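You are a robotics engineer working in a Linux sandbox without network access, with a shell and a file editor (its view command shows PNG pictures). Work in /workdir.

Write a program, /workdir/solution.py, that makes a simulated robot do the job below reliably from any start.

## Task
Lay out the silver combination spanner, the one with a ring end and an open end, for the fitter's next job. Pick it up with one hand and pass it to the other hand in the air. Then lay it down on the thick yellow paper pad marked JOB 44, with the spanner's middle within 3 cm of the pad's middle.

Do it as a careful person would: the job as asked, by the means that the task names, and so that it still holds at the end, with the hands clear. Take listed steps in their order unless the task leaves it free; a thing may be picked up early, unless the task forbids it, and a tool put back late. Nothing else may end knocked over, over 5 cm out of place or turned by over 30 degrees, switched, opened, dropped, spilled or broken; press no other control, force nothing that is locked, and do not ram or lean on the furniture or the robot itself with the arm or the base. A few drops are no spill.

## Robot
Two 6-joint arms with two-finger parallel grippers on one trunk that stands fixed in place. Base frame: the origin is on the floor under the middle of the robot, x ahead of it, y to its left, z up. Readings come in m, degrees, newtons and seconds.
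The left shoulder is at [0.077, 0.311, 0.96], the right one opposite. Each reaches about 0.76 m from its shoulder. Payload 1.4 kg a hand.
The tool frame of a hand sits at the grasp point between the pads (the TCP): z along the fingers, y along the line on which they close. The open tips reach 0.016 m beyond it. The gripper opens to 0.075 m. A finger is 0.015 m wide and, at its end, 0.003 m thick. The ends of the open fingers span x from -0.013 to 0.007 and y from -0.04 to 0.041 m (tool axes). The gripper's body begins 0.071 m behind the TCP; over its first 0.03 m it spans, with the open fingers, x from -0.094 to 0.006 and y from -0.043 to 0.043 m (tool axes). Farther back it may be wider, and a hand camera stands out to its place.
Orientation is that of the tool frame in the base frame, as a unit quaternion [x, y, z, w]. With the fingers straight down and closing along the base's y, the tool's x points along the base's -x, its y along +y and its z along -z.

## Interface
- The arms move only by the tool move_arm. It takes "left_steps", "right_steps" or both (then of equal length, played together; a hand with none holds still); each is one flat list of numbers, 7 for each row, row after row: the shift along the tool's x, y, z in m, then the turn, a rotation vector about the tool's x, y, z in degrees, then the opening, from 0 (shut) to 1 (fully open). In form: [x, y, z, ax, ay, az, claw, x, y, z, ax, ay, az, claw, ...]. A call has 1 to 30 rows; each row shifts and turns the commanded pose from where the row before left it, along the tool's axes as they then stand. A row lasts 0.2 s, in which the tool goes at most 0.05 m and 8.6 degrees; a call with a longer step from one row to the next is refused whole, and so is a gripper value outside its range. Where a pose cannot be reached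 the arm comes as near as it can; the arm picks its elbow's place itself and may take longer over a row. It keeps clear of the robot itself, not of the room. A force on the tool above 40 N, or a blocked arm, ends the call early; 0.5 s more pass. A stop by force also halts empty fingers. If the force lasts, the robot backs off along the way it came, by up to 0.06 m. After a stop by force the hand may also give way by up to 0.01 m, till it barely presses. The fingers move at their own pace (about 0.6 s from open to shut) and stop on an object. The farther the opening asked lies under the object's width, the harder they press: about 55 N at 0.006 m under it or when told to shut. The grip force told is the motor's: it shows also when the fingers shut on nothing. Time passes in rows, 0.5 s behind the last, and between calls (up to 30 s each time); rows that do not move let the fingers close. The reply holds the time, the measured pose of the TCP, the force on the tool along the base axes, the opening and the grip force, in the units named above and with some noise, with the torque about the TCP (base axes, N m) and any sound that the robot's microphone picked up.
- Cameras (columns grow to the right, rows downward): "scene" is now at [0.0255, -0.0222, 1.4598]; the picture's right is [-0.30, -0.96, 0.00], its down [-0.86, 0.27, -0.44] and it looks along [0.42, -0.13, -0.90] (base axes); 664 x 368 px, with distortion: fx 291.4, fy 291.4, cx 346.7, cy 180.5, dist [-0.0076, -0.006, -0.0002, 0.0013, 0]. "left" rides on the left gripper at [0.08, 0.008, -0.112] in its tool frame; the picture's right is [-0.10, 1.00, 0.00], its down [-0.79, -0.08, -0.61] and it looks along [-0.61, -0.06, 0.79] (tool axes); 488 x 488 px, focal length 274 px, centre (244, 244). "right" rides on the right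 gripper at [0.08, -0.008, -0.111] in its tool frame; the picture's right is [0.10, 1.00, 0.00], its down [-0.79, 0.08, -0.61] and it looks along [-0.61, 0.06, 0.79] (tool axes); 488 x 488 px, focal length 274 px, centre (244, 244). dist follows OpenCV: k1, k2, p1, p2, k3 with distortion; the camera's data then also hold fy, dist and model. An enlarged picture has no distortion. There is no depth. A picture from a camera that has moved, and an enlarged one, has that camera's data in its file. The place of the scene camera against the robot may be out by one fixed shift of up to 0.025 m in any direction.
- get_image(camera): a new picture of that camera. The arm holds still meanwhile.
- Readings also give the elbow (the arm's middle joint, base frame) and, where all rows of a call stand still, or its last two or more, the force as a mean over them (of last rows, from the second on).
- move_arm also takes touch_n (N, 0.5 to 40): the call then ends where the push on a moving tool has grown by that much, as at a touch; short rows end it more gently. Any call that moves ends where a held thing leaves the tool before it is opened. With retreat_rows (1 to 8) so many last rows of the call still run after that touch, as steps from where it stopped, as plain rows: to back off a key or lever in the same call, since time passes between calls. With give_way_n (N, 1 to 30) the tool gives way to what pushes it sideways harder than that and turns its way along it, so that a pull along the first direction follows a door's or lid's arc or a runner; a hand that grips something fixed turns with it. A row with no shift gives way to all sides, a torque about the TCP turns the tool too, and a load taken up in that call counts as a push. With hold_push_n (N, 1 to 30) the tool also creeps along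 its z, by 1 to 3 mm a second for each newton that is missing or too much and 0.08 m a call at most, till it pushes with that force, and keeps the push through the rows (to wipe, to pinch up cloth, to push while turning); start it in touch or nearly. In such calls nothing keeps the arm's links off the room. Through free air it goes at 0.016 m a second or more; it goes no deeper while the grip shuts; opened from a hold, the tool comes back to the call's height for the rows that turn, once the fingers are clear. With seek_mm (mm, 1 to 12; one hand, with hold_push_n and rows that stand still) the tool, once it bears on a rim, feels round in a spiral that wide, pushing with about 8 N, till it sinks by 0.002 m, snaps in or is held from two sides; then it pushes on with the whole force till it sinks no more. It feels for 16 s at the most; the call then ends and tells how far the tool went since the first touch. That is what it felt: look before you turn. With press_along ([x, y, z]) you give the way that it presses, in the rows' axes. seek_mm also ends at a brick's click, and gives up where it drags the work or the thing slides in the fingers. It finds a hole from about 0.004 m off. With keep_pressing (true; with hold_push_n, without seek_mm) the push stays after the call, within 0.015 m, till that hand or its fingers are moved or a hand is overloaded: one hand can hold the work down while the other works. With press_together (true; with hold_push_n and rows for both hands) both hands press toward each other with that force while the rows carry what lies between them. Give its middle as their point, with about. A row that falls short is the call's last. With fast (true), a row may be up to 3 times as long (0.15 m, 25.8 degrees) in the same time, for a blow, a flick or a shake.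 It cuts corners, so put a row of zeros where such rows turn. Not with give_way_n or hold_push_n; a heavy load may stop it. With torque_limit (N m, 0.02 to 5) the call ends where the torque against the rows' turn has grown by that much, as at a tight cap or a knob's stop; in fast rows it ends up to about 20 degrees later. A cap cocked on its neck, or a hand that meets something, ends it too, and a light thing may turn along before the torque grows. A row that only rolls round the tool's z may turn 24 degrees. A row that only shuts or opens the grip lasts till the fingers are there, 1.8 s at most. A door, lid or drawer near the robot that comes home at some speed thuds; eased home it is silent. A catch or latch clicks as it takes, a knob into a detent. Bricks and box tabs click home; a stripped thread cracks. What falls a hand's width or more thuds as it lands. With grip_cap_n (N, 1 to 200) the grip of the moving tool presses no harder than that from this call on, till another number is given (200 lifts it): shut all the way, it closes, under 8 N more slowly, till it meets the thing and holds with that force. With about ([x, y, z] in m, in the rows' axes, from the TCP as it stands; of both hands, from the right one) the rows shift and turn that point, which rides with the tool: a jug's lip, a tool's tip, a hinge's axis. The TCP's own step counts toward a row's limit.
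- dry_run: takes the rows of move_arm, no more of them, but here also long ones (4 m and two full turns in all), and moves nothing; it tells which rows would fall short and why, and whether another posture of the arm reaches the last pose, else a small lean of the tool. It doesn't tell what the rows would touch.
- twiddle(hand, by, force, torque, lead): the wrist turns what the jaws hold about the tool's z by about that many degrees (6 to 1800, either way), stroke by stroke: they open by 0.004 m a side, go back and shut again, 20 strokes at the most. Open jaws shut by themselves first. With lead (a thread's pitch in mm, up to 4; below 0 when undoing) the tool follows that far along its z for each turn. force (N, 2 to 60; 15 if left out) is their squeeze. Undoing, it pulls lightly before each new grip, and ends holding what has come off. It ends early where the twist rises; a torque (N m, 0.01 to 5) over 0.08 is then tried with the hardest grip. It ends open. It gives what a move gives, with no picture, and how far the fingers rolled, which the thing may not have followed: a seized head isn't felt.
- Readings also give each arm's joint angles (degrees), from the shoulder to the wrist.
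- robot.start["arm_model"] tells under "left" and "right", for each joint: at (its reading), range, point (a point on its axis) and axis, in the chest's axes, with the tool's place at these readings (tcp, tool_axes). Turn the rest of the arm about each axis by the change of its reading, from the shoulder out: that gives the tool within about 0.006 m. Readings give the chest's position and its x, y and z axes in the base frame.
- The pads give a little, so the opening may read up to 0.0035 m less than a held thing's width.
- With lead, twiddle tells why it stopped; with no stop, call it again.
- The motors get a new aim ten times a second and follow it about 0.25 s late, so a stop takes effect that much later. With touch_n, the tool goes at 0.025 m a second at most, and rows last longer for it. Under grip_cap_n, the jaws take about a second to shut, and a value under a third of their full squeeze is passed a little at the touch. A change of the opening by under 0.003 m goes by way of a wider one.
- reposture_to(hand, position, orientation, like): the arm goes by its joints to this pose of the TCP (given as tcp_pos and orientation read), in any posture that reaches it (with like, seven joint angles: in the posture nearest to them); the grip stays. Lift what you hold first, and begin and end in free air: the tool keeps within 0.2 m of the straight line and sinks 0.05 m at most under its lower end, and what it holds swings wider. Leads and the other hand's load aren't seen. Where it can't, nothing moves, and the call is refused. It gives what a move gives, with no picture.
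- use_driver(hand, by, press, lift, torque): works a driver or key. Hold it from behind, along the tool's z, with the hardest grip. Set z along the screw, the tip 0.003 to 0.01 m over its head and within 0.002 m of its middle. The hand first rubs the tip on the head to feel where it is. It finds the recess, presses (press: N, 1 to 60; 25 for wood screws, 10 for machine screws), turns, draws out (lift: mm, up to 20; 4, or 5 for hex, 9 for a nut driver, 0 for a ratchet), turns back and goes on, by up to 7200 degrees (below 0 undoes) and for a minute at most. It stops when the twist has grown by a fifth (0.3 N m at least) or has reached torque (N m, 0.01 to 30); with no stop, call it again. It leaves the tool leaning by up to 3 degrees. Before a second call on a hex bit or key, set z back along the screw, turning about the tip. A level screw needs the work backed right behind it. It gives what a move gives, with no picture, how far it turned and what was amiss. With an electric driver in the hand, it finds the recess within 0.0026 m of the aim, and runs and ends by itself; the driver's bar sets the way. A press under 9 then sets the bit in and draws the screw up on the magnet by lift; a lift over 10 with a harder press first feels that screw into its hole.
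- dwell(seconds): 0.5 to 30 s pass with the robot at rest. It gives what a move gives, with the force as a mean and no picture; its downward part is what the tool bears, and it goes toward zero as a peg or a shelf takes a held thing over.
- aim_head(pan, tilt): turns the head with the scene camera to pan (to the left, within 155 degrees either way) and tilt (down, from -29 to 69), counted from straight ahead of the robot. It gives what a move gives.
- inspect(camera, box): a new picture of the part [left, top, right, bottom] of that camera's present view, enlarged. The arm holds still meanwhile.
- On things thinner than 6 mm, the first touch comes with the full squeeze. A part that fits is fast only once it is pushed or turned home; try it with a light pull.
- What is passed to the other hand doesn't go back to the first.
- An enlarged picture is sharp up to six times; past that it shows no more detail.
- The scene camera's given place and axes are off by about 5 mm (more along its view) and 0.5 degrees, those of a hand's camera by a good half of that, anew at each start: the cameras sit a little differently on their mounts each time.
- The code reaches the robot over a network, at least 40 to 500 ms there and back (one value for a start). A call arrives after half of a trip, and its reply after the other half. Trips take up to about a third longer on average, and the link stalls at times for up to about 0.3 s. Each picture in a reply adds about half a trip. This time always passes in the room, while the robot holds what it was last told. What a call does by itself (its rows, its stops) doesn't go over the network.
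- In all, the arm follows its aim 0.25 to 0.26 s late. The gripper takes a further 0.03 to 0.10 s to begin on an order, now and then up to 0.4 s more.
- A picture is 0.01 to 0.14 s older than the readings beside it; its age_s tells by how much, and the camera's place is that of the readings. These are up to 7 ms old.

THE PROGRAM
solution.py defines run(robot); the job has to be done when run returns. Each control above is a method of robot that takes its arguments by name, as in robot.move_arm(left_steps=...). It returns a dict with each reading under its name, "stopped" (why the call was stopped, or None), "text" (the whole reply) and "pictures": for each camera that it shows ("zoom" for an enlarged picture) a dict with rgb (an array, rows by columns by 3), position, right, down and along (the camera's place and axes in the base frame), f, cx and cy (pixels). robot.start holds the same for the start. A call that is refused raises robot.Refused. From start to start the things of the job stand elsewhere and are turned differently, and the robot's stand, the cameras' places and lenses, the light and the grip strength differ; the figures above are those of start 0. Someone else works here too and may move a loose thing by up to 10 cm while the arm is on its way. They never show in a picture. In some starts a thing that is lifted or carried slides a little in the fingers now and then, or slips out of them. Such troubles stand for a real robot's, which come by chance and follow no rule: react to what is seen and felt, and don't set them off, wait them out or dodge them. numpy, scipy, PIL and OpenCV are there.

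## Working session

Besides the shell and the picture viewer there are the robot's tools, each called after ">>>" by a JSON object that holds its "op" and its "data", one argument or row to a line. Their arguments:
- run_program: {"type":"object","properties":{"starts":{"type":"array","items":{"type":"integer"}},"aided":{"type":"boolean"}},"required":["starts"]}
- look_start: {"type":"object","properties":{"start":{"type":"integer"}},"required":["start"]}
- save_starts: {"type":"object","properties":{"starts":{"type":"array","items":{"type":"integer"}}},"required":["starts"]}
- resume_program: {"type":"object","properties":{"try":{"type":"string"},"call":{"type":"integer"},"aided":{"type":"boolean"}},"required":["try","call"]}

Start 0 reads:
time: 0.0
left_tcp_pos: [0.3355, 0.5115, 0.9468]
left_orientation: [-0.002, 1.0, 0.007, 0.001]
left_wrist_force: [-0.4, 0.2, 0.3]
left_ft_torque: [0.04, 0.02, 0.03]
left_grip_width: 0.0749
left_grip_force: 0.1
left_joint angles: [-33.3, 24.4, 0.0, 82.3, 72.7, 90.6, -33.1]
left_elbow: [0.1665, 0.3716, 1.2014]
right_tcp_pos: [0.3399, -0.2016, 0.9794]
right_orientation: [-0.001, 1.0, -0.002, 0.003]
right_wrist_force: [0.6, -0.4, 0.4]
right_ft_torque: [-0.02, 0.01, 0.0]
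right_grip_width: 0.075
right_grip_force: 0.0
right_joint angles: [17.1, 14.4, 0.0, 88.5, 77.0, 90.3, 17.0]
right_elbow: [0.1427, -0.2744, 1.2176]
chest position: [0.0002, -0.0001, 0.9601]
chest axes: [[1.0, -0.0002, 0.0], [0.0002, 1.0, 0.0], [0.0, 0.0, 1.0]]
head pan, tilt: [-17.2, 63.7]
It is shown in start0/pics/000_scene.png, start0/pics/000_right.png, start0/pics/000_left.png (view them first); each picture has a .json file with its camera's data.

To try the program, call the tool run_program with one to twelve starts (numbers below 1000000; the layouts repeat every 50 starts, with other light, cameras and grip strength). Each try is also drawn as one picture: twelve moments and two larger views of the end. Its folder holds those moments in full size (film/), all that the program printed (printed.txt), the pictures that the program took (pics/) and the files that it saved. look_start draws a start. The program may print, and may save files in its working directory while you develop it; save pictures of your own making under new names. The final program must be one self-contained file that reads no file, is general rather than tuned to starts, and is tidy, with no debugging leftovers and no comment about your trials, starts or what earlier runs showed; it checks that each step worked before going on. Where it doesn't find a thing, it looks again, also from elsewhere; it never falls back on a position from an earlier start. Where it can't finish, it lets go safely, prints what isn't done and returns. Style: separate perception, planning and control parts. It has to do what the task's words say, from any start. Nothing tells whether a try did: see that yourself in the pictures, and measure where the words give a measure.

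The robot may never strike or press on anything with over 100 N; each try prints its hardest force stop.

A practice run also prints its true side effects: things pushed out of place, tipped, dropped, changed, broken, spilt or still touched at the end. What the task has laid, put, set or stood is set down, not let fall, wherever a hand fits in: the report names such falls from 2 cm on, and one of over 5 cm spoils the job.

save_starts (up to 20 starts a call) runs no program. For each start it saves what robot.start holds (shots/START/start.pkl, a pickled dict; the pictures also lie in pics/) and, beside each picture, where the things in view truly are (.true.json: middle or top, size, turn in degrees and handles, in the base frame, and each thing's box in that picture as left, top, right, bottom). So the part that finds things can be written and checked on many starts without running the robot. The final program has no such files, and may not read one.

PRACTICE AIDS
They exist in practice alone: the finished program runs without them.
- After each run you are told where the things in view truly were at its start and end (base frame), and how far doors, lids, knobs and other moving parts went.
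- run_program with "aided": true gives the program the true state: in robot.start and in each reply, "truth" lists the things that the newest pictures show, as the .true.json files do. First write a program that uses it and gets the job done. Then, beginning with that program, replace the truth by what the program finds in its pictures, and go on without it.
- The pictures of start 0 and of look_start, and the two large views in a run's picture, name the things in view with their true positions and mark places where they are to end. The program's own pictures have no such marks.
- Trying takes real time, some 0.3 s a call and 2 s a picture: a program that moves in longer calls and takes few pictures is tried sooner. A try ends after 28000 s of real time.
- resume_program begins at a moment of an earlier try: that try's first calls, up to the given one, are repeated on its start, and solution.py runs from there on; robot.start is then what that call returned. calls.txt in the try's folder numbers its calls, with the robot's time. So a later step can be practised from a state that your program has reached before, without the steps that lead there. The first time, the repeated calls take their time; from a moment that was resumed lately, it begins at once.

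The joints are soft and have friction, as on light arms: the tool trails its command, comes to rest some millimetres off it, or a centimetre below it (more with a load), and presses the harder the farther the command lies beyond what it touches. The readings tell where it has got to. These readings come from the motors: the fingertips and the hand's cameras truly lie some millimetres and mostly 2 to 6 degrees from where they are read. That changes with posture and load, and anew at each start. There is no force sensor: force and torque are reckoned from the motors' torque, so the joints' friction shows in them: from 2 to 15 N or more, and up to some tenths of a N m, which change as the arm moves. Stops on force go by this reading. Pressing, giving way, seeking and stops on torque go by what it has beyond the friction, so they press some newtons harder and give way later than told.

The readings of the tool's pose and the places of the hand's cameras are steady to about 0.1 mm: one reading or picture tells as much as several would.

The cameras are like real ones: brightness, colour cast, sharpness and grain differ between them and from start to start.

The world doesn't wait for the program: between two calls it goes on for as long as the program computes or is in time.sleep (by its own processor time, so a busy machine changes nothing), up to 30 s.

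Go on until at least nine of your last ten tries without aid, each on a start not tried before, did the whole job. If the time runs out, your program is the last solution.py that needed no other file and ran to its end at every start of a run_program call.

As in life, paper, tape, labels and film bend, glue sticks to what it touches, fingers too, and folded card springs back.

```bash
cd /workdir; ls -laR . | head -50; cat start0/pics/*.json; nproc; free -g; python3 -c "import cv2, scipy, numpy, sys; print(cv2.__version__, scipy.__version__, numpy.__version__, sys.version)"; pip list 2>/dev/null
```

```text
.:
total 16
drwxr-xr-x  4 agent agent 4096 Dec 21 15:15 .
drwxr-xr-x 22 root  root  4096 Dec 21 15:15 ..
drwxr-xr-x  2 agent agent 4096 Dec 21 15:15 pics
drwxr-xr-x  3 agent agent 4096 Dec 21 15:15 start0

./pics:
total 8
drwxr-xr-x 2 agent agent 4096 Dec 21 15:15 .
drwxr-xr-x 4 agent agent 4096 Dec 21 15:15 ..

./start0:
total 12
drwxr-xr-x 3 agent agent 4096 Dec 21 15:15 .
drwxr-xr-x 4 agent agent 4096 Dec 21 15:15 ..
drwxr-xr-x 2 agent agent 4096 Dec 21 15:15 pics

./start0/pics:
total 864
drwxr-xr-x 2 agent agent   4096 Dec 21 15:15 .
drwxr-xr-x 3 agent agent   4096 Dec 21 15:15 ..
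-rw-r--r-- 1 agent agent    199 Jan  1  1970 000_left.json
-rw-r--r-- 1 agent agent 279828 Jan  1  1970 000_left.png
-rw-r--r-- 1 agent agent    196 Jan  1  1970 000_right.json
-rw-r--r-- 1 agent agent 289398 Jan  1  1970 000_right.png
-rw-r--r-- 1 agent agent    279 Jan  1  1970 000_scene.json
-rw-r--r-- 1 agent agent 290621 Jan  1  1970 000_scene.png
{"position": [0.2542, 0.5178, 1.0578], "right": [0.0943, 0.9955, 0.0132], "down": [0.7863, -0.0826, 0.6123], "along": [0.6106, -0.0473, -0.7905], "f": 273.7, "cx": 244.0, "cy": 244.0, "age_s": 0.027}{"position": [0.2591, -0.2086, 1.0901], "right": [-0.099, 0.9951, -0.0039], "down": [0.7838, 0.0804, 0.6157], "along": [0.613, 0.058, -0.788], "f": 273.7, "cx": 244.0, "cy": 244.0, "age_s": 0.053}{"position": [0.0255, -0.0222, 1.4598], "right": [-0.2957, -0.9553, 0.0], "down": [-0.8567, 0.2652, -0.4424], "along": [0.4226, -0.1308, -0.8968], "f": 291.4, "cx": 346.7, "cy": 180.5, "fy": 291.4, "dist": [-0.0076, -0.006, -0.0002, 0.0013, 0], "model": "radial", "age_s": 0.024}2
               total        used        free      shared  buff/cache   available
Mem:               3           0           3           0           0           3
Swap:              0           0           0
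4.12.0 1.16.1 2.3.5 3.13.15 (main, Aug  5 2026, 12:25:43) [GCC 15.3.0]
```

View /workdir/start0/pics/000_scene.png

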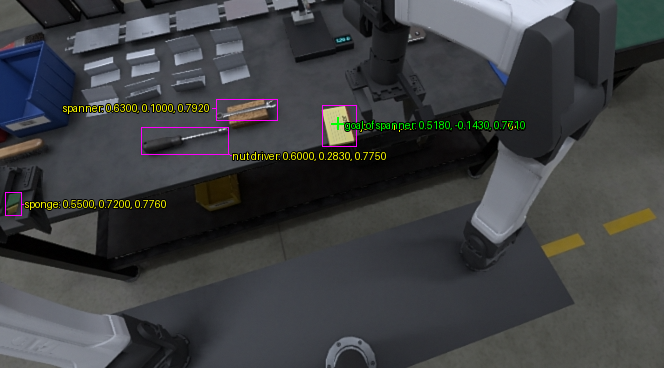

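View /workdir/start0/pics/000_right.png

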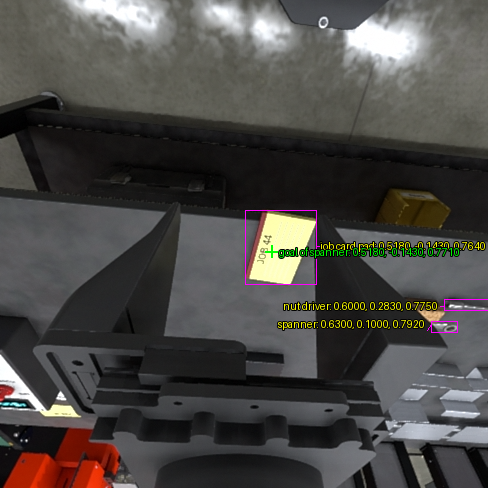

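View /workdir/start0/pics/000_left.png

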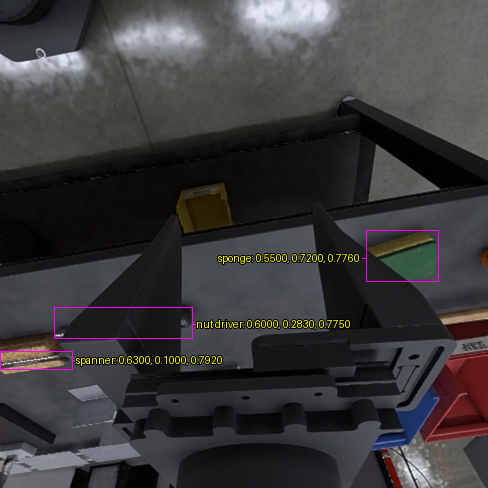

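>>> {"op": "save_starts", "data": {
  "starts": [0,1,2,3,4,5,6,7,8,9,10,11,12,13,14,15,16,17,18,19]
}}

```text
shots/0: start.pkl, pics/000_scene.true.json, pics/000_right.true.json, pics/000_left.true.json
shots/1: start.pkl, pics/000_scene.true.json, pics/000_right.true.json, pics/000_left.true.json
shots/2: start.pkl, pics/000_scene.true.json, pics/000_right.true.json, pics/000_left.true.json
shots/3: start.pkl, pics/000_scene.true.json, pics/000_right.true.json, pics/000_left.true.json
shots/4: start.pkl, pics/000_scene.true.json, pics/000_right.true.json, pics/000_left.true.json
shots/5: start.pkl, pics/000_scene.true.json, pics/000_right.true.json, pics/000_left.true.json
shots/6: start.pkl, pics/000_scene.true.json, pics/000_right.true.json, pics/000_left.true.json
shots/7: start.pkl, pics/000_scene.true.json, pics/000_right.true.json, pics/000_left.true.json
shots/8: start.pkl, pics/000_scene.true.json, pics/000_right.true.json, pics/000_left.true.json
shots/9: start.pkl, pics/000_scene.true.json, pics/000_right.true.json, pics/000_left.true.json
shots/10: start.pkl, pics/000_scene.true.json, pics/000_right.true.json, pics/000_left.true.json
shots/11: start.pkl, pics/000_scene.true.json, pics/000_right.true.json, pics/000_left.true.json
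shots/12: start.pkl, pics/000_scene.true.json, pics/000_right.true.json, pics/000_left.true.json
shots/13: start.pkl, pics/000_scene.true.json, pics/000_right.true.json, pics/000_left.true.json
shots/14: start.pkl, pics/000_scene.true.json, pics/000_right.true.json, pics/000_left.true.json
shots/15: start.pkl, pics/000_scene.true.json, pics/000_right.true.json, pics/000_left.true.json
shots/16: start.pkl, pics/000_scene.true.json, pics/000_right.true.json, pics/000_left.true.json
shots/17: start.pkl, pics/000_scene.true.json, pics/000_right.true.json, pics/000_left.true.json
shots/18: start.pkl, pics/000_scene.true.json, pics/000_right.true.json, pics/000_left.true.json
shots/19: start.pkl, pics/000_scene.true.json, pics/000_right.true.json, pics/000_left.true.json
```

>>> {"op": "look_start", "data": {
  "start": 1
}}

```text
time: 0.0
left_tcp_pos: [0.351, 0.4935, 0.9476]
left_orientation: [-0.002, 1.0, 0.009, 0.003]
left_wrist_force: [0.1, -0.3, -0.3]
left_ft_torque: [0.01, 0.02, 0.06]
left_grip_width: 0.075
left_grip_force: 0.1
left_joint angles: [-29.8, 25.1, 0.0, 81.1, 73.0, 90.7, -29.5]
left_elbow: [0.1752, 0.3668, 1.1986]
right_tcp_pos: [0.3482, -0.1901, 0.9471]
right_orientation: [0.0, 1.0, -0.001, 0.007]
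right_wrist_force: [-0.5, -0.5, 0.0]
right_ft_torque: [-0.02, 0.0, 0.01]
right_grip_width: 0.075
right_grip_force: 0.0
right_joint angles: [18.5, 16.7, 0.0, 92.8, 69.8, 90.3, 18.5]
right_elbow: [0.152, -0.2697, 1.2108]
chest position: [0.0003, -0.0001, 0.9601]
chest axes: [[1.0, 0.0, 0.0], [0.0, 1.0, 0.0], [0.0, 0.0, 1.0]]
head pan, tilt: [-6.0, 53.5]
pictures: runs/002_start1/pics/000_scene.png, runs/002_start1/pics/000_right.png, runs/002_start1/pics/000_left.png
```

```bash
cd /workdir; ls -R shots/0 runs; cat shots/0/pics/*.true.json; python3 -c "
import pickle
d=pickle.load(open('shots/0/start.pkl','rb'))
for k,v in d.items():
    if k=='pictures':
        for c,p in v.items(): print(c,{a:(b if a!='rgb' else b.shape) for a,b in p.items()})
    else: print(k,':',v)
"
```

```text
runs:
002_start1

runs/002_start1:
pics

runs/002_start1/pics:
000_left.json
000_left.png
000_right.json
000_right.png
000_scene.json
000_scene.png

shots/0:
pics
start.pkl

shots/0/pics:
000_left.json
000_left.png
000_left.true.json
000_right.json
000_right.png
000_right.true.json
000_scene.json
000_scene.png
000_scene.true.json
{"time_s": 0.0, "things": [{"name": "spanner", "centre": [0.63, 0.1, 0.792], "size": [0.174, 0.03, 0.009], "yaw": -90.0, "tilt": 2, "foot_top_z": [0.787, 0.797], "handles": [[0.629, 0.099, 0.792]], "box": [0, 351, 72, 369]}, {"name": "job card pad", "centre": [0.518, -0.143, 0.764], "size": [0.127, 0.076, 0.008], "yaw": 175.0, "tilt": 0, "foot_top_z": [0.76, 0.768]}, {"name": "sponge", "centre": [0.55, 0.72, 0.776], "corners": [[0.589, 0.682, 0.763], [0.57, 0.77, 0.763], [0.512, 0.758, 0.763], [0.53, 0.67, 0.789]], "top_z": 0.792, "box": [366, 230, 438, 281]}, {"name": "nut driver", "centre": [0.6, 0.283, 0.775], "size": [0.229, 0.034, 0.03], "yaw": -90.0, "tilt":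 0, "foot_top_z": [0.76, 0.79], "handles": [[0.6, 0.351, 0.775]], "box": [54, 307, 192, 338]}]}{"time_s": 0.0, "things": [{"name": "spanner", "centre": [0.63, 0.1, 0.792], "size": [0.174, 0.03, 0.009], "yaw": -90.0, "tilt": 2, "foot_top_z": [0.787, 0.797], "handles": [[0.629, 0.099, 0.792]], "box": [431, 321, 457, 332]}, {"name": "job card pad", "centre": [0.518, -0.143, 0.764], "size": [0.127, 0.076, 0.008], "yaw": 175.0, "tilt": 0, "foot_top_z": [0.76, 0.768], "box": [245, 210, 316, 284]}, {"name": "sponge", "centre": [0.55, 0.72, 0.776], "corners": [[0.589, 0.682, 0.763], [0.57, 0.77, 0.763], [0.512, 0.758, 0.763], [0.53, 0.67, 0.789]], "top_z": 0.792}, {"name": "nut driver", "centre": [0.6, 0.283, 0.775], "size": [0.229, 0.034, 0.03], "yaw": -90.0, "tilt": 0, "foot_top_z": [0.76, 0.79], "handles": [[0.6, 0.351, 0.775]], "box": [444, 299, 488, 310]}]}{"time_s": 0.0, "things": [{"name": "spanner", "centre": [0.63, 0.1, 0.792], "size": [0.174, 0.03, 0.009], "yaw": -90.0, "tilt": 2, "foot_top_z": [0.787, 0.797], "handles": [[0.629, 0.099, 0.792]], "box": [216, 99, 277, 120]}, {"name": "job card pad", "centre": [0.518, -0.143, 0.764], "size": [0.127, 0.076, 0.008], "yaw": 175.0, "tilt": 0, "foot_top_z": [0.76, 0.768], "box": [322, 105, 356, 146]}, {"name": "sponge", "centre": [0.55, 0.72, 0.776], "corners": [[0.589, 0.682, 0.763], [0.57, 0.77, 0.763], [0.512, 0.758, 0.763], [0.53, 0.67, 0.789]], "top_z": 0.792, "box": [5, 192, 21, 215]}, {"name": "nut driver", "centre": [0.6, 0.283, 0.775], "size": [0.229, 0.034, 0.03], "yaw": -90.0, "tilt": 0, "foot_top_z": [0.76, 0.79], "handles": [[0.6, 0.351, 0.775]], "box": [141, 127, 228, 154]}]}stopped : None
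text : time: 0.0
left_tcp_pos: [0.3355, 0.5115, 0.9468]
left_orientation: [-0.002, 1.0, 0.007, 0.001]
left_wrist_force: [-0.4, 0.2, 0.3]
left_ft_torque: [0.04, 0.02, 0.03]
left_grip_width: 0.0749
left_grip_force: 0.1
left_joint angles: [-33.3, 24.4, 0.0, 82.3, 72.7, 90.6, -33.1]
left_elbow: [0.1665, 0.3716, 1.2014]
right_tcp_pos: [0.3399, -0.2016, 0.9794]
right_orientation: [-0.001, 1.0, -0.002, 0.003]
right_wrist_force: [0.6, -0.4, 0.4]
right_ft_torque: [-0.02, 0.01, 0.0]
right_grip_width: 0.075
right_grip_force: 0.0
right_joint angles: [17.1, 14.4, 0.0, 88.5, 77.0, 90.3, 17.0]
right_elbow: [0.1427, -0.2744, 1.2176]
chest position: [0.0002, -0.0001, 0.9601]
chest axes: [[1.0, -0.0002, 0.0], [0.0002, 1.0, 0.0], [0.0, 0.0, 1.0]]
head pan, tilt: [-17.2, 63.7]
time : 0.0
left_tcp_pos : [0.3355, 0.5115, 0.9468]
left_orientation : [-0.002, 1.0, 0.007, 0.001]
left_wrist_force : [-0.4, 0.2, 0.3]
left_ft_torque : [0.04, 0.02, 0.03]
left_grip_width : 0.0749
left_grip_force : 0.1
left_joint angles : [-33.3, 24.4, 0.0, 82.3, 72.7, 90.6, -33.1]
left_elbow : [0.1665, 0.3716, 1.2014]
right_tcp_pos : [0.3399, -0.2016, 0.9794]
right_orientation : [-0.001, 1.0, -0.002, 0.003]
right_wrist_force : [0.6, -0.4, 0.4]
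right_ft_torque : [-0.02, 0.01, 0.0]
right_grip_width : 0.075
right_grip_force : 0.0
right_joint angles : [17.1, 14.4, 0.0, 88.5, 77.0, 90.3, 17.0]
right_elbow : [0.1427, -0.2744, 1.2176]
chest position : [0.0002, -0.0001, 0.9601]
chest axes : [[1.0, -0.0002, 0.0], [0.0002, 1.0, 0.0], [0.0, 0.0, 1.0]]
head pan, tilt : [-17.2, 63.7]
scene {'position': array([ 0.0255, -0.0222,  1.4598]), 'right': array([-0.2957, -0.9553,  0.    ]), 'down': array([-0.8567,  0.2652, -0.4424]), 'along': array([ 0.4226, -0.1308, -0.8968]), 'f': 291.4, 'cx': 346.7, 'cy': 180.5, 'fy': 291.4, 'dist': array([-0.0076, -0.006 , -0.0002,  0.0013,  0.    ]), 'model': 'radial', 'age_s': 0.024, 'rgb': (368, 664, 3)}
right {'position': array([ 0.2591, -0.2086,  1.0901]), 'right': array([-0.099 ,  0.9951, -0.0039]), 'down': array([0.7838, 0.0804, 0.6157]), 'along': array([ 0.613,  0.058, -0.788]), 'f': 273.7, 'cx': 244.0, 'cy': 244.0, 'age_s': 0.053, 'rgb': (488, 488, 3)}
left {'position': array([0.2542, 0.5178, 1.0578]), 'right': array([0.0943, 0.9955, 0.0132]), 'down': array([ 0.7863, -0.0826,  0.6123]), 'along': array([ 0.6106, -0.0473, -0.7905]), 'f': 273.7, 'cx': 244.0, 'cy': 244.0, 'age_s': 0.027, 'rgb': (488, 488, 3)}
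arm_model : {'left': {'at': [-33.29, 24.42, 0.0, 82.34, 72.73, 90.58, -33.1], 'range': [[-148.0, 173.0], [-88.0, 118.0], [0.0, 0.0], [2.0, 175.0], [-88.0, 88.0], [2.0, 178.0], [-118.0, 118.0]], 'point': [[0.06, 0.3, -0.0409], [0.0767, 0.311, 0.0], [0.0767, 0.311, 0.0], [0.168, 0.3709, 0.2404], [0.3785, 0.5091, 0.2272], [0.4121, 0.5312, 0.1536], [0.3791, 0.51, 0.1179]], 'axis': [[0.0, 0.0, -1.0], [-0.5488, 0.8359, 0.0], [0.0, 0.0, 0.0], [-0.5488, 0.8359, 0.0], [-0.5488, 0.8359, 0.0], [0.8359, 0.5488, 0.0089], [-0.002, -0.0133, 0.9999]], 'slides': [False, False, False, False, False, False, False], 'tcp': [0.3354, 0.5115, -0.0132], 'tool_axes': [[-1.0, -0.0034, -0.002], [-0.0034, 0.9999, 0.0133], [0.002, 0.0133, -0.9999]]}, 'right': {'at': [17.07, 14.35, 0.0, 88.47, 76.96, 90.27, 16.98], 'range': [[-148.0, 173.0], [-88.0, 118.0], [0.0, 0.0], [2.0, 175.0], [-88.0, 88.0], [2.0, 178.0], [-118.0, 118.0]], 'point': [[0.06, -0.3, -0.0409], [0.0791, -0.2941, 0.0], [0.0791, -0.2941, 0.0], [0.1417, -0.2749, 0.2558], [0.3828, -0.2009, 0.2599], [0.4208, -0.1892, 0.1861], [0.3832, -0.2009, 0.1506]], 'axis': [[0.0, 0.0, 1.0], [-0.2935, 0.956, 0.0], [0.0, 0.0, 0.0], [-0.2935, 0.956, 0.0], [-0.2935, 0.956, 0.0], [-0.956, -0.2935, -0.0039], [0.0052, -0.0034, -1.0]], 'slides': [False, False, False, False, False, False, False], 'tcp': [0.3399, -0.2014, 0.0194], 'tool_axes': [[-1.0, -0.0016, -0.0052], [-0.0016, 1.0, -0.0034], [0.0052, -0.0034, -1.0]]}}
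```

>>> {"op": "save_starts", "data": {
  "starts": [20,21,22,23,24,25,26,27,28,29]
}}

```text
shots/20: start.pkl, pics/000_scene.true.json, pics/000_right.true.json, pics/000_left.true.json
shots/21: start.pkl, pics/000_scene.true.json, pics/000_right.true.json, pics/000_left.true.json
shots/22: start.pkl, pics/000_scene.true.json, pics/000_right.true.json, pics/000_left.true.json
shots/23: start.pkl, pics/000_scene.true.json, pics/000_right.true.json, pics/000_left.true.json
shots/24: start.pkl, pics/000_scene.true.json, pics/000_right.true.json, pics/000_left.true.json
shots/25: start.pkl, pics/000_scene.true.json, pics/000_right.true.json, pics/000_left.true.json
shots/26: start.pkl, pics/000_scene.true.json, pics/000_right.true.json, pics/000_left.true.json
shots/27: start.pkl, pics/000_scene.true.json, pics/000_right.true.json, pics/000_left.true.json
shots/28: start.pkl, pics/000_scene.true.json, pics/000_right.true.json, pics/000_left.true.json
shots/29: start.pkl, pics/000_scene.true.json, pics/000_right.true.json, pics/000_left.true.json
```

```bash
cd /workdir; mkdir -p dev; cat > dev/list.py <<'E'
import pickle,json,glob,sys
import numpy as np, cv2
from PIL import Image
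for s in range(30):
    d=pickle.load(open(f'shots/{s}/start.pkl','rb'))
    t=json.load(open(f'shots/{s}/pics/000_scene.true.json'))
    print(s,'head',d['head pan, tilt'],'cam',d['pictures']['scene']['position'],d['pictures']['scene']['rgb'].shape,d['pictures']['scene']['f'],'L',d['left_tcp_pos'],'R',d['right_tcp_pos'],'chest',d['chest position'], d['pictures']['left']['rgb'].shape,d['pictures']['left']['f'])
    for th in t['things']:
        print('     ',th['name'],th['centre'],th.get('size'),th.get('yaw'),th.get('tilt'),th.get('foot_top_z'),th.get('box'))
for k in range(0,30,6):
    ims=[]
    for s in range(k,k+6):
        d=pickle.load(open(f'shots/{s}/start.pkl','rb'))
        im=cv2.resize(d['pictures']['scene']['rgb'],(830,460),interpolation=cv2.INTER_CUBIC)
        cv2.putText(im,str(s),(10,440),0,1,(255,255,0),2)
        ims.append(im)
    Image.fromarray(np.vstack([np.hstack(ims[i:i+2]) for i in (0,2,4)])).save(f'dev/m{k}.png')
E
python3 dev/list.py
```

```text
0 head [-17.2, 63.7] cam [ 0.0255 -0.0222  1.4598] (368, 664, 3) 291.4 L [0.3355, 0.5115, 0.9468] R [0.3399, -0.2016, 0.9794] chest [0.0002, -0.0001, 0.9601] (488, 488, 3) 273.7
      spanner [0.63, 0.1, 0.792] [0.174, 0.03, 0.009] -90.0 2 [0.787, 0.797] [216, 99, 277, 120]
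      job card pad [0.518, -0.143, 0.764] [0.127, 0.076, 0.008] 175.0 0 [0.76, 0.768] [322, 105, 356, 146]
      sponge [0.55, 0.72, 0.776] None None None None [5, 192, 21, 215]
      nut driver [0.6, 0.283, 0.775] [0.229, 0.034, 0.03] -90.0 0 [0.76, 0.79] [141, 127, 228, 154]
1 head [-6.0, 53.5] cam [ 0.0442 -0.0094  1.4746] (368, 664, 3) 282.8 L [0.351, 0.4935, 0.9476] R [0.3482, -0.1901, 0.9471] chest [0.0003, -0.0001, 0.9601] (488, 488, 3) 273.7
      spanner [0.58, 0.1, 0.792] [0.174, 0.03, 0.009] -90.0 2 [0.787, 0.797] [263, 165, 321, 176]
      job card pad [0.64, -0.232, 0.764] [0.127, 0.076, 0.008] -108.0 0 [0.76, 0.768] [375, 143, 398, 162]
      sponge [0.5, 0.72, 0.776] None None None None [52, 197, 89, 229]
      nut driver [0.55, 0.283, 0.775] [0.229, 0.034, 0.03] -90.0 0 [0.76, 0.79] [189, 183, 271, 195]
      sanding block [0.58, 0.1, 0.775] [0.11, 0.062, 0.03] -90.0 0 [0.76, 0.79] [274, 163, 311, 187]
      wire brush [0.645, 0.8, 0.78] [0.266, 0.03, 0.04] -88.0 0 [0.76, 0.8] [13, 163, 108, 179]
2 head [11.0, 65.1] cam [0.0252 0.0138 1.458 ] (368, 664, 3) 325.4 L [0.2685, 0.4554, 0.9698] R [0.2523, -0.1014, 1.019] chest [0.0, -0.0001, 0.9601] (488, 488, 3) 273.7
      spanner [0.53, 0.1, 0.792] [0.174, 0.03, 0.009] -90.0 2 [0.787, 0.797] [316, 97, 384, 116]
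      job card pad [0.416, -0.132, 0.764] [0.127, 0.076, 0.008] -100.0 0 [0.76, 0.768] [406, 148, 465, 188]
      nut driver [0.473, 0.38, 0.775] [0.229, 0.034, 0.03] -90.0 0 [0.76, 0.79] [194, 97, 283, 123]
      sponge [0.45, 0.72, 0.776] None None None None [112, 88, 136, 111]
      sanding block [0.53, 0.1, 0.775] [0.11, 0.062, 0.03] -90.0 0 [0.76, 0.79] [326, 94, 373, 126]
3 head [-27.5, 46.9] cam [ 0.042  -0.0458  1.4854] (368, 664, 3) 266.5 L [0.3534, 0.4884, 0.9466] R [0.3493, -0.1873, 0.9474] chest [-0.0001, 0.0001, 0.9601] (488, 488, 3) 273.7
      spanner [0.63, 0.1, 0.792] [0.174, 0.03, 0.009] -90.0 2 [0.787, 0.797] [187, 208, 246, 235]
      job card pad [0.654, -0.258, 0.764] [0.127, 0.076, 0.008] 13.0 0 [0.76, 0.768] [303, 171, 318, 185]
      sponge [0.55, 0.72, 0.776] None None None None None
      nut driver [0.6, 0.323, 0.775] [0.229, 0.034, 0.03] -90.0 0 [0.76, 0.79] [91, 244, 186, 286]
      sanding block [0.63, 0.1, 0.775] [0.11, 0.062, 0.03] -90.0 0 [0.76, 0.79] [199, 209, 240, 241]
4 head [0.4, 55.5] cam [4.1700e-02 6.0000e-04 1.4715e+00] (368, 664, 3) 273.8 L [0.3586, 0.1648, 0.9471] R [0.313, -0.1134, 0.9472] chest [-0.0001, -0.0001, 0.9599] (488, 488, 3) 273.7
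      spanner [0.58, 0.1, 0.792] [0.174, 0.03, 0.009] -90.0 2 [0.787, 0.797] [292, 157, 347, 165]
      job card pad [0.671, -0.022, 0.764] [0.127, 0.076, 0.008] 90.0 0 [0.76, 0.768] [339, 136, 377, 154]
      sanding block [0.58, 0.1, 0.775] [0.11, 0.062, 0.03] -90.0 0 [0.76, 0.79] [302, 154, 337, 174]
      nut driver [0.55, 0.445, 0.775] [0.229, 0.034, 0.03] -90.0 0 [0.76, 0.79] [172, 166, 239, 178]
5 head [8.2, 53.9] cam [0.0432 0.0128 1.4741] (368, 664, 3) 271.2 L [0.2602, 0.4678, 0.9846] R [0.2586, -0.0885, 0.9929] chest [-0.0002, -0.0001, 0.9601] (488, 488, 3) 273.7
      spanner [0.58, 0.15, 0.792] [0.174, 0.03, 0.009] -90.0 2 [0.787, 0.797] [302, 164, 356, 177]
      job card pad [0.577, -0.122, 0.764] [0.127, 0.076, 0.008] 129.0 0 [0.76, 0.768] [390, 170, 425, 193]
      sponge [0.5, 0.77, 0.776] None None None None None
6 head [20.4, 55.9] cam [0.0358 0.0304 1.471 ] (368, 664, 3) 307.2 L [0.3537, 0.1737, 0.947] R [0.2945, -0.1579, 1.0249] chest [-0.0, 0.0001, 0.96] (488, 488, 3) 273.7
      spanner [0.63, 0.1, 0.792] [0.174, 0.03, 0.009] -90.0 2 [0.787, 0.797] [378, 135, 425, 153]
      job card pad [0.592, -0.086, 0.764] [0.127, 0.076, 0.008] 152.0 0 [0.76, 0.768] [430, 154, 480, 197]
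      nut driver [0.507, 0.38, 0.775] [0.229, 0.034, 0.03] -90.0 0 [0.76, 0.79] [254, 136, 327, 165]
      sanding block [0.63, 0.1, 0.775] [0.11, 0.062, 0.03] -90.0 0 [0.76, 0.79] [374, 131, 416, 160]
7 head [26.4, 51.2] cam [0.038  0.0416 1.4782] (368, 664, 3) 297.7 L [0.3013, 0.1404, 1.0119] R [0.3096, -0.1233, 0.9466] chest [-0.0001, -0.0, 0.96] (488, 488, 3) 273.7
      spanner [0.58, 0.05, 0.792] [0.174, 0.03, 0.009] -90.0 2 [0.787, 0.797] [414, 190, 462, 212]
      job card pad [0.456, -0.048, 0.764] [0.127, 0.076, 0.008] -86.0 0 [0.76, 0.768] [424, 232, 478, 274]
      nut driver [0.443, 0.33, 0.775] [0.229, 0.034, 0.03] -90.0 0 [0.76, 0.79] [286, 183, 358, 221]
      sanding block [0.58, 0.05, 0.775] [0.11, 0.062, 0.03] -90.0 0 [0.76, 0.79] [409, 186, 452, 219]
8 head [-4.8, 46.7] cam [ 0.0531 -0.0084  1.4858] (368, 664, 3) 300.6 L [0.3586, 0.1621, 0.9467] R [0.3123, -0.113, 0.9468] chest [-0.0001, 0.0001, 0.9602] (488, 488, 3) 273.7
      spanner [0.53, 0.1, 0.792] [0.174, 0.03, 0.009] -90.0 2 [0.787, 0.797] [263, 224, 327, 238]
      job card pad [0.519, -0.095, 0.764] [0.127, 0.076, 0.008] 87.0 0 [0.76, 0.768] [344, 222, 379, 249]
      sanding block [0.53, 0.1, 0.775] [0.11, 0.062, 0.03] -90.0 0 [0.76, 0.79] [278, 222, 317, 250]
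      nut driver [0.5, 0.454, 0.775] [0.229, 0.034, 0.03] -90.0 0 [0.76, 0.79] [113, 251, 206, 266]
      angle bracket [0.718, 0.12, 0.787] [0.09, 0.055, 0.055] -87.0 0 [0.76, 0.815] [275, 168, 307, 196]
      channel bracket [0.72, 0.26, 0.775] [0.09, 0.05, 0.03] -93.0 0 [0.76, 0.79] [245, 179, 263, 196]
9 head [15.9, 54.5] cam [0.0397 0.0244 1.473 ] (368, 664, 3) 276.3 L [0.353, 0.1768, 0.9472] R [0.3185, -0.095, 0.9685] chest [0.0, -0.0, 0.9599] (488, 488, 3) 273.7
      spanner [0.58, 0.15, 0.792] [0.174, 0.03, 0.009] -90.0 2 [0.787, 0.797] [350, 158, 383, 170]
      job card pad [0.49, -0.107, 0.764] [0.127, 0.076, 0.008] -107.0 0 [0.76, 0.768] [408, 188, 457, 230]
      sanding block [0.58, 0.15, 0.775] [0.11, 0.062, 0.03] -90.0 0 [0.76, 0.79] [337, 154, 375, 178]
      nut driver [0.447, 0.43, 0.775] [0.229, 0.034, 0.03] -90.0 0 [0.76, 0.79] [225, 165, 280, 185]
10 head [21.6, 37.3] cam [0.0558 0.0403 1.5031] (368, 664, 3) 253.2 L [0.3285, 0.5212, 0.9478] R [0.3158, -0.1053, 0.9468] chest [-0.0001, 0.0, 0.96] (488, 488, 3) 273.7
      spanner [0.63, 0.1, 0.792] [0.174, 0.03, 0.009] -90.0 2 [0.787, 0.797] [369, 234, 419, 254]
      job card pad [0.683, -0.104, 0.764] [0.127, 0.076, 0.008] -4.0 0 [0.76, 0.768] [440, 238, 467, 275]
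      nut driver [0.6, 0.45, 0.775] [0.229, 0.034, 0.03] -90.0 0 [0.76, 0.79] [272, 214, 328, 238]
      sponge [0.55, 0.72, 0.776] None None None None [225, 219, 235, 225]
      sanding block [0.63, 0.1, 0.775] [0.11, 0.062, 0.03] -90.0 0 [0.76, 0.79] [375, 234, 410, 261]
11 head [-5.8, 53.5] cam [ 0.0442 -0.0091  1.4746] (368, 664, 3) 273.7 L [0.3156, 0.1107, 0.9467] R [0.2839, -0.1758, 1.0015] chest [0.0001, -0.0, 0.9601] (488, 488, 3) 273.7
      spanner [0.58, 0.1, 0.792] [0.174, 0.03, 0.009] -90.0 2 [0.787, 0.797] [297, 166, 321, 174]
      job card pad [0.478, -0.17, 0.764] [0.127, 0.076, 0.008] 14.0 0 [0.76, 0.768] [364, 178, 405, 219]
      sanding block [0.58, 0.1, 0.775] [0.11, 0.062, 0.03] -90.0 0 [0.76, 0.79] [278, 164, 311, 186]
      nut driver [0.517, 0.38, 0.775] [0.229, 0.034, 0.03] -90.0 0 [0.76, 0.79] [157, 195, 232, 209]
12 head [-18.6, 45.9] cam [ 0.0492 -0.032   1.4872] (368, 664, 3) 297.7 L [0.3211, 0.0781, 0.9468] R [0.3518, -0.1762, 0.9465] chest [0.0001, 0.0001, 0.96] (488, 488, 3) 273.7
      spanner [0.58, 0.05, 0.792] [0.174, 0.03, 0.009] -90.0 2 [0.787, 0.797] [253, 219, 287, 231]
      job card pad [0.638, -0.163, 0.764] [0.127, 0.076, 0.008] 100.0 0 [0.76, 0.768] [301, 187, 339, 221]
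      sanding block [0.58, 0.05, 0.775] [0.11, 0.062, 0.03] -90.0 0 [0.76, 0.79] [236, 219, 280, 244]
      nut driver [0.55, 0.379, 0.775] [0.229, 0.034, 0.03] -90.0 0 [0.76, 0.79] [113, 264, 178, 288]
13 head [21.0, 39.7] cam [0.0542 0.0384 1.4986] (368, 664, 3) 254.0 L [0.2894, 0.1685, 1.0205] R [0.3591, -0.1611, 0.9468] chest [-0.0001, -0.0, 0.9601] (488, 488, 3) 273.7
      spanner [0.58, 0.15, 0.792] [0.174, 0.03, 0.009] -90.0 2 [0.787, 0.797] [373, 236, 399, 248]
      job card pad [0.603, -0.114, 0.764] [0.127, 0.076, 0.008] -93.0 0 [0.76, 0.768] [432, 245, 474, 279]
      sanding block [0.58, 0.15, 0.775] [0.11, 0.062, 0.03] -90.0 0 [0.76, 0.79] [356, 231, 391, 255]
14 head [-0.6, 47.6] cam [ 5.2400e-02 -1.1000e-03  1.4844e+00] (368, 664, 3) 255.0 L [0.2884, 0.1641, 1.0045] R [0.3148, -0.1056, 0.9467] chest [0.0001, 0.0001, 0.9599] (488, 488, 3) 273.7
      spanner [0.58, 0.1, 0.792] [0.174, 0.03, 0.009] -90.0 2 [0.787, 0.797] [301, 197, 343, 204]
      job card pad [0.621, -0.053, 0.764] [0.127, 0.076, 0.008] -132.0 0 [0.76, 0.768] [341, 180, 380, 212]
      sanding block [0.58, 0.1, 0.775] [0.11, 0.062, 0.03] -90.0 0 [0.76, 0.79] [300, 194, 334, 214]
15 head [2.7, 52.7] cam [0.0456 0.0043 1.4759] (368, 664, 3) 262.7 L [0.3047, 0.5503, 0.9474] R [0.3146, -0.1086, 0.9471] chest [0.0002, 0.0001, 0.96] (488, 488, 3) 273.7
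      spanner [0.58, 0.15, 0.792] [0.174, 0.03, 0.009] -90.0 2 [0.787, 0.797] [282, 169, 335, 178]
      job card pad [0.497, -0.037, 0.764] [0.127, 0.076, 0.008] 178.0 0 [0.76, 0.768] [351, 184, 377, 221]
      nut driver [0.55, 0.473, 0.775] [0.229, 0.034, 0.03] -90.0 0 [0.76, 0.79] [176, 174, 246, 185]
      sponge [0.5, 0.77, 0.776] None None None None [103, 187, 120, 202]
      sanding block [0.58, 0.15, 0.775] [0.11, 0.062, 0.03] -90.0 0 [0.76, 0.79] [291, 166, 326, 187]
16 head [16.9, 53.7] cam [0.0404 0.0262 1.4742] (368, 664, 3) 323.7 L [0.299, 0.1502, 0.9859] R [0.3235, -0.0767, 0.9469] chest [-0.0, -0.0002, 0.9601] (488, 488, 3) 273.7
      spanner [0.58, 0.15, 0.792] [0.174, 0.03, 0.009] -90.0 2 [0.787, 0.797] [373, 163, 396, 174]
      job card pad [0.537, -0.04, 0.764] [0.127, 0.076, 0.008] -12.0 0 [0.76, 0.768] [407, 174, 447, 220]
      sanding block [0.58, 0.15, 0.775] [0.11, 0.062, 0.03] -90.0 0 [0.76, 0.79] [351, 157, 386, 183]
      nut driver [0.55, 0.382, 0.775] [0.229, 0.034, 0.03] -90.0 0 [0.76, 0.79] [240, 142, 294, 161]
17 head [17.9, 49.5] cam [0.0454 0.0296 1.4811] (368, 664, 3) 330.5 L [0.3127, 0.1191, 0.9469] R [0.3599, -0.1635, 0.9466] chest [0.0002, -0.0, 0.96] (488, 488, 3) 273.7
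      spanner [0.63, 0.1, 0.792] [0.174, 0.03, 0.009] -90.0 2 [0.787, 0.797] [380, 176, 424, 192]
      job card pad [0.613, -0.153, 0.764] [0.127, 0.076, 0.008] -100.0 0 [0.76, 0.768] [457, 196, 512, 239]
      sanding block [0.63, 0.1, 0.775] [0.11, 0.062, 0.03] -90.0 0 [0.76, 0.79] [380, 171, 414, 201]
      nut driver [0.529, 0.38, 0.775] [0.229, 0.034, 0.03] -90.0 0 [0.76, 0.79] [258, 181, 321, 202]
18 head [2.7, 56.9] cam [0.0397 0.004  1.4694] (368, 664, 3) 307.2 L [0.3113, 0.1203, 0.9974] R [0.3085, -0.1245, 0.9767] chest [0.0, -0.0001, 0.9599] (488, 488, 3) 273.7
      spanner [0.58, 0.05, 0.792] [0.174, 0.03, 0.009] -90.0 2 [0.787, 0.797] [319, 144, 369, 153]
      job card pad [0.669, -0.084, 0.764] [0.127, 0.076, 0.008] 161.0 0 [0.76, 0.768] [365, 114, 402, 152]
      sanding block [0.58, 0.05, 0.775] [0.11, 0.062, 0.03] -90.0 0 [0.76, 0.79] [318, 139, 357, 164]
      nut driver [0.622, 0.33, 0.775] [0.229, 0.034, 0.03] -90.0 0 [0.76, 0.79] [203, 129, 246, 141]
19 head [15.8, 59.6] cam [0.0325 0.0222 1.4654] (368, 664, 3) 326.7 L [0.2736, 0.4455, 0.9817] R [0.3297, -0.2175, 0.9778] chest [-0.0001, 0.0001, 0.96] (488, 488, 3) 273.7
      spanner [0.63, 0.1, 0.792] [0.174, 0.03, 0.009] -90.0 2 [0.787, 0.797] [344, 97, 408, 118]
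      job card pad [0.696, -0.196, 0.764] [0.127, 0.076, 0.008] -90.0 0 [0.76, 0.768] [461, 104, 511, 136]
      nut driver [0.6, 0.412, 0.775] [0.229, 0.034, 0.03] -90.0 0 [0.76, 0.79] [224, 83, 304, 110]
      sponge [0.55, 0.72, 0.776] None None None None None
20 head [2.4, 58.9] cam [0.0366 0.0035 1.4665] (368, 664, 3) 302.7 L [0.291, 0.4207, 0.9673] R [0.3372, -0.259, 0.9466] chest [0.0, 0.0001, 0.9601] (488, 488, 3) 273.7
      spanner [0.58, 0.05, 0.792] [0.174, 0.03, 0.009] -90.0 2 [0.787, 0.797] [307, 131, 368, 140]
      job card pad [0.558, -0.268, 0.764] [0.127, 0.076, 0.008] 44.0 0 [0.76, 0.768] [422, 131, 473, 173]
      nut driver [0.55, 0.262, 0.775] [0.229, 0.034, 0.03] -90.0 0 [0.76, 0.79] [221, 138, 303, 151]
      sponge [0.5, 0.67, 0.776] None None None None [127, 150, 137, 165]
      sanding block [0.58, 0.05, 0.775] [0.11, 0.062, 0.03] -90.0 0 [0.76, 0.79] [317, 127, 356, 151]
21 head [15.0, 63.8] cam [0.0263 0.0193 1.4597] (368, 664, 3) 255.7 L [0.3059, 0.1331, 0.9871] R [0.3122, -0.1212, 0.9762] chest [0.0003, 0.0001, 0.9599] (488, 488, 3) 273.7
      spanner [0.58, 0.1, 0.792] [0.174, 0.03, 0.009] -90.0 2 [0.787, 0.797] [362, 112, 390, 122]
      job card pad [0.502, -0.021, 0.764] [0.127, 0.076, 0.008] 15.0 0 [0.76, 0.768] [382, 129, 409, 164]
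      sanding block [0.58, 0.1, 0.775] [0.11, 0.062, 0.03] -90.0 0 [0.76, 0.79] [347, 108, 382, 130]
      nut driver [0.597, 0.38, 0.775] [0.229, 0.034, 0.03] -90.0 0 [0.76, 0.79] [256, 87, 303, 102]
22 head [3.8, 65.6] cam [0.0256 0.0048 1.4574] (368, 664, 3) 288.2 L [0.3539, 0.1742, 0.9469] R [0.2638, -0.0706, 0.987] chest [0.0001, -0.0001, 0.96] (488, 488, 3) 273.7
      spanner [0.53, 0.15, 0.792] [0.174, 0.03, 0.009] -90.0 2 [0.787, 0.797] [278, 107, 340, 118]
      job card pad [0.569, -0.002, 0.764] [0.127, 0.076, 0.008] 33.0 0 [0.76, 0.768] [341, 89, 371, 131]
      sanding block [0.53, 0.15, 0.775] [0.11, 0.062, 0.03] -90.0 0 [0.76, 0.79] [289, 103, 330, 128]
      nut driver [0.462, 0.43, 0.775] [0.229, 0.034, 0.03] -90.0 0 [0.76, 0.79] [164, 121, 243, 137]
      angle bracket [0.718, 0.17, 0.787] [0.09, 0.055, 0.055] -87.0 0 [0.76, 0.815] [295, 49, 326, 76]
      channel bracket [0.72, 0.31, 0.775] [0.09, 0.05, 0.03] -93.0 0 [0.76, 0.79] [275, 55, 283, 68]
23 head [1.6, 58.2] cam [0.0377 0.0023 1.4675] (368, 664, 3) 322.4 L [0.3538, 0.4824, 0.9468] R [0.3446, -0.1945, 0.9463] chest [0.0, -0.0002, 0.9602] (488, 488, 3) 273.7
      spanner [0.58, 0.1, 0.792] [0.174, 0.03, 0.009] -90.0 2 [0.787, 0.797] [284, 131, 351, 141]
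      job card pad [0.514, -0.248, 0.764] [0.127, 0.076, 0.008] -70.0 0 [0.76, 0.768] [422, 149, 481, 183]
      sponge [0.5, 0.72, 0.776] None None None None [52, 147, 102, 177]
      nut driver [0.55, 0.288, 0.775] [0.229, 0.034, 0.03] -90.0 0 [0.76, 0.79] [202, 141, 291, 154]
      sanding block [0.58, 0.1, 0.775] [0.11, 0.062, 0.03] -90.0 0 [0.76, 0.79] [297, 128, 339, 152]
      wire brush [0.645, 0.8, 0.78] [0.266, 0.03, 0.04] -88.0 0 [0.76, 0.8] [21, 111, 43, 120]
24 head [-12.0, 46.8] cam [ 0.0512 -0.0205  1.4856] (368, 664, 3) 263.3 L [0.3503, 0.4975, 0.9478] R [0.3492, -0.2322, 0.9686] chest [0.0001, -0.0001, 0.9601] (488, 488, 3) 273.7
      spanner [0.63, 0.1, 0.792] [0.174, 0.03, 0.009] -90.0 2 [0.787, 0.797] [242, 197, 297, 212]
      job card pad [0.527, -0.21, 0.764] [0.127, 0.076, 0.008] -144.0 0 [0.76, 0.768] [348, 201, 390, 238]
      nut driver [0.516, 0.38, 0.775] [0.229, 0.034, 0.03] -90.0 0 [0.76, 0.79] [125, 247, 216, 269]
      sponge [0.55, 0.72, 0.776] None None None None [34, 259, 64, 283]
25 head [-13.3, 40.5] cam [ 0.0575 -0.0244  1.497 ] (368, 664, 3) 260.8 L [0.3419, 0.5048, 0.9464] R [0.3078, -0.1299, 0.9878] chest [0.0, 0.0002, 0.96] (488, 488, 3) 273.7
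      spanner [0.63, 0.1, 0.792] [0.174, 0.03, 0.009] -90.0 2 [0.787, 0.797] [243, 233, 298, 248]
      job card pad [0.676, -0.187, 0.764] [0.127, 0.076, 0.008] -172.0 0 [0.76, 0.768] [341, 217, 353, 231]
      sponge [0.55, 0.72, 0.776] None None None None [35, 307, 56, 325]
      nut driver [0.665, 0.38, 0.775] [0.229, 0.034, 0.03] -90.0 0 [0.76, 0.79] [142, 244, 222, 263]
      sanding block [0.63, 0.1, 0.775] [0.11, 0.062, 0.03] -90.0 0 [0.76, 0.79] [254, 231, 290, 257]
26 head [25.2, 53.2] cam [0.0363 0.0388 1.475 ] (368, 664, 3) 282.4 L [0.255, 0.4722, 0.9955] R [0.3111, -0.1183, 0.947] chest [0.0, 0.0, 0.9601] (488, 488, 3) 273.7
      spanner [0.58, 0.15, 0.792] [0.174, 0.03, 0.009] -90.0 2 [0.787, 0.797] [359, 160, 413, 184]
      job card pad [0.648, -0.086, 0.764] [0.127, 0.076, 0.008] 41.0 0 [0.76, 0.768] [444, 168, 489, 208]
      sanding block [0.58, 0.15, 0.775] [0.11, 0.062, 0.03] -90.0 0 [0.76, 0.79] [365, 160, 406, 191]
      sponge [0.5, 0.77, 0.776] None None None None [209, 137, 219, 143]
27 head [26.4, 42.2] cam [0.0477 0.0465 1.4939] (368, 664, 3) 273.2 L [0.2998, 0.147, 1.0151] R [0.3182, -0.0976, 0.947] chest [0.0001, 0.0001, 0.9599] (488, 488, 3) 273.7
      spanner [0.63, 0.15, 0.792] [0.174, 0.03, 0.009] -90.0 2 [0.787, 0.797] [411, 224, 424, 232]
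      job card pad [0.63, -0.102, 0.764] [0.127, 0.076, 0.008] 90.0 0 [0.76, 0.768] [452, 237, 498, 263]
      sanding block [0.63, 0.15, 0.775] [0.11, 0.062, 0.03] -90.0 0 [0.76, 0.79] [394, 212, 416, 239]
28 head [13.6, 51.7] cam [0.0445 0.0218 1.4774] (368, 664, 3) 319.7 L [0.3108, 0.5434, 0.9483] R [0.2616, -0.0734, 0.9803] chest [0.0, -0.0001, 0.9601] (488, 488, 3) 273.7
      spanner [0.63, 0.15, 0.792] [0.174, 0.03, 0.009] -90.0 2 [0.787, 0.797] [325, 154, 385, 171]
      job card pad [0.656, -0.051, 0.764] [0.127, 0.076, 0.008] -23.0 0 [0.76, 0.768] [402, 169, 431, 196]
      sponge [0.55, 0.77, 0.776] None None None None None
      nut driver [0.69, 0.43, 0.775] [0.229, 0.034, 0.03] -90.0 0 [0.76, 0.79] [236, 125, 307, 146]
29 head [-2.3, 53.1] cam [ 0.0451 -0.0037  1.4752] (368, 664, 3) 289.8 L [0.3683, 0.4606, 0.9463] R [0.359, -0.2474, 0.9465] chest [-0.0, -0.0002, 0.96] (488, 488, 3) 273.7
      spanner [0.58, 0.05, 0.792] [0.174, 0.03, 0.009] -90.0 2 [0.787, 0.797] [294, 168, 353, 178]
      job card pad [0.548, -0.292, 0.764] [0.127, 0.076, 0.008] 33.0 0 [0.76, 0.768] [414, 167, 463, 204]
      nut driver [0.474, 0.33, 0.775] [0.229, 0.034, 0.03] -90.0 0 [0.76, 0.79] [182, 205, 266, 217]
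      sponge [0.5, 0.67, 0.776] None None None None [83, 192, 128, 222]
      sanding block [0.58, 0.05, 0.775] [0.11, 0.062, 0.03] -90.0 0 [0.76, 0.79] [305, 166, 342, 188]
      wire brush [0.645, 0.75, 0.78] [0.266, 0.03, 0.04] -88.0 0 [0.76, 0.8] [53, 163, 73, 170]
      degreaser bottle [0.52, 0.86, 0.872] [0.099, 0.052, 0.225] -70.0 0 [0.76, 0.985] [22, 175, 66, 211]
      splayed bracket [0.768, 0.48, 0.779] [0.09, 0.076, 0.037] -95.0 0 [0.76, 0.797] [183, 125, 214, 149]
```

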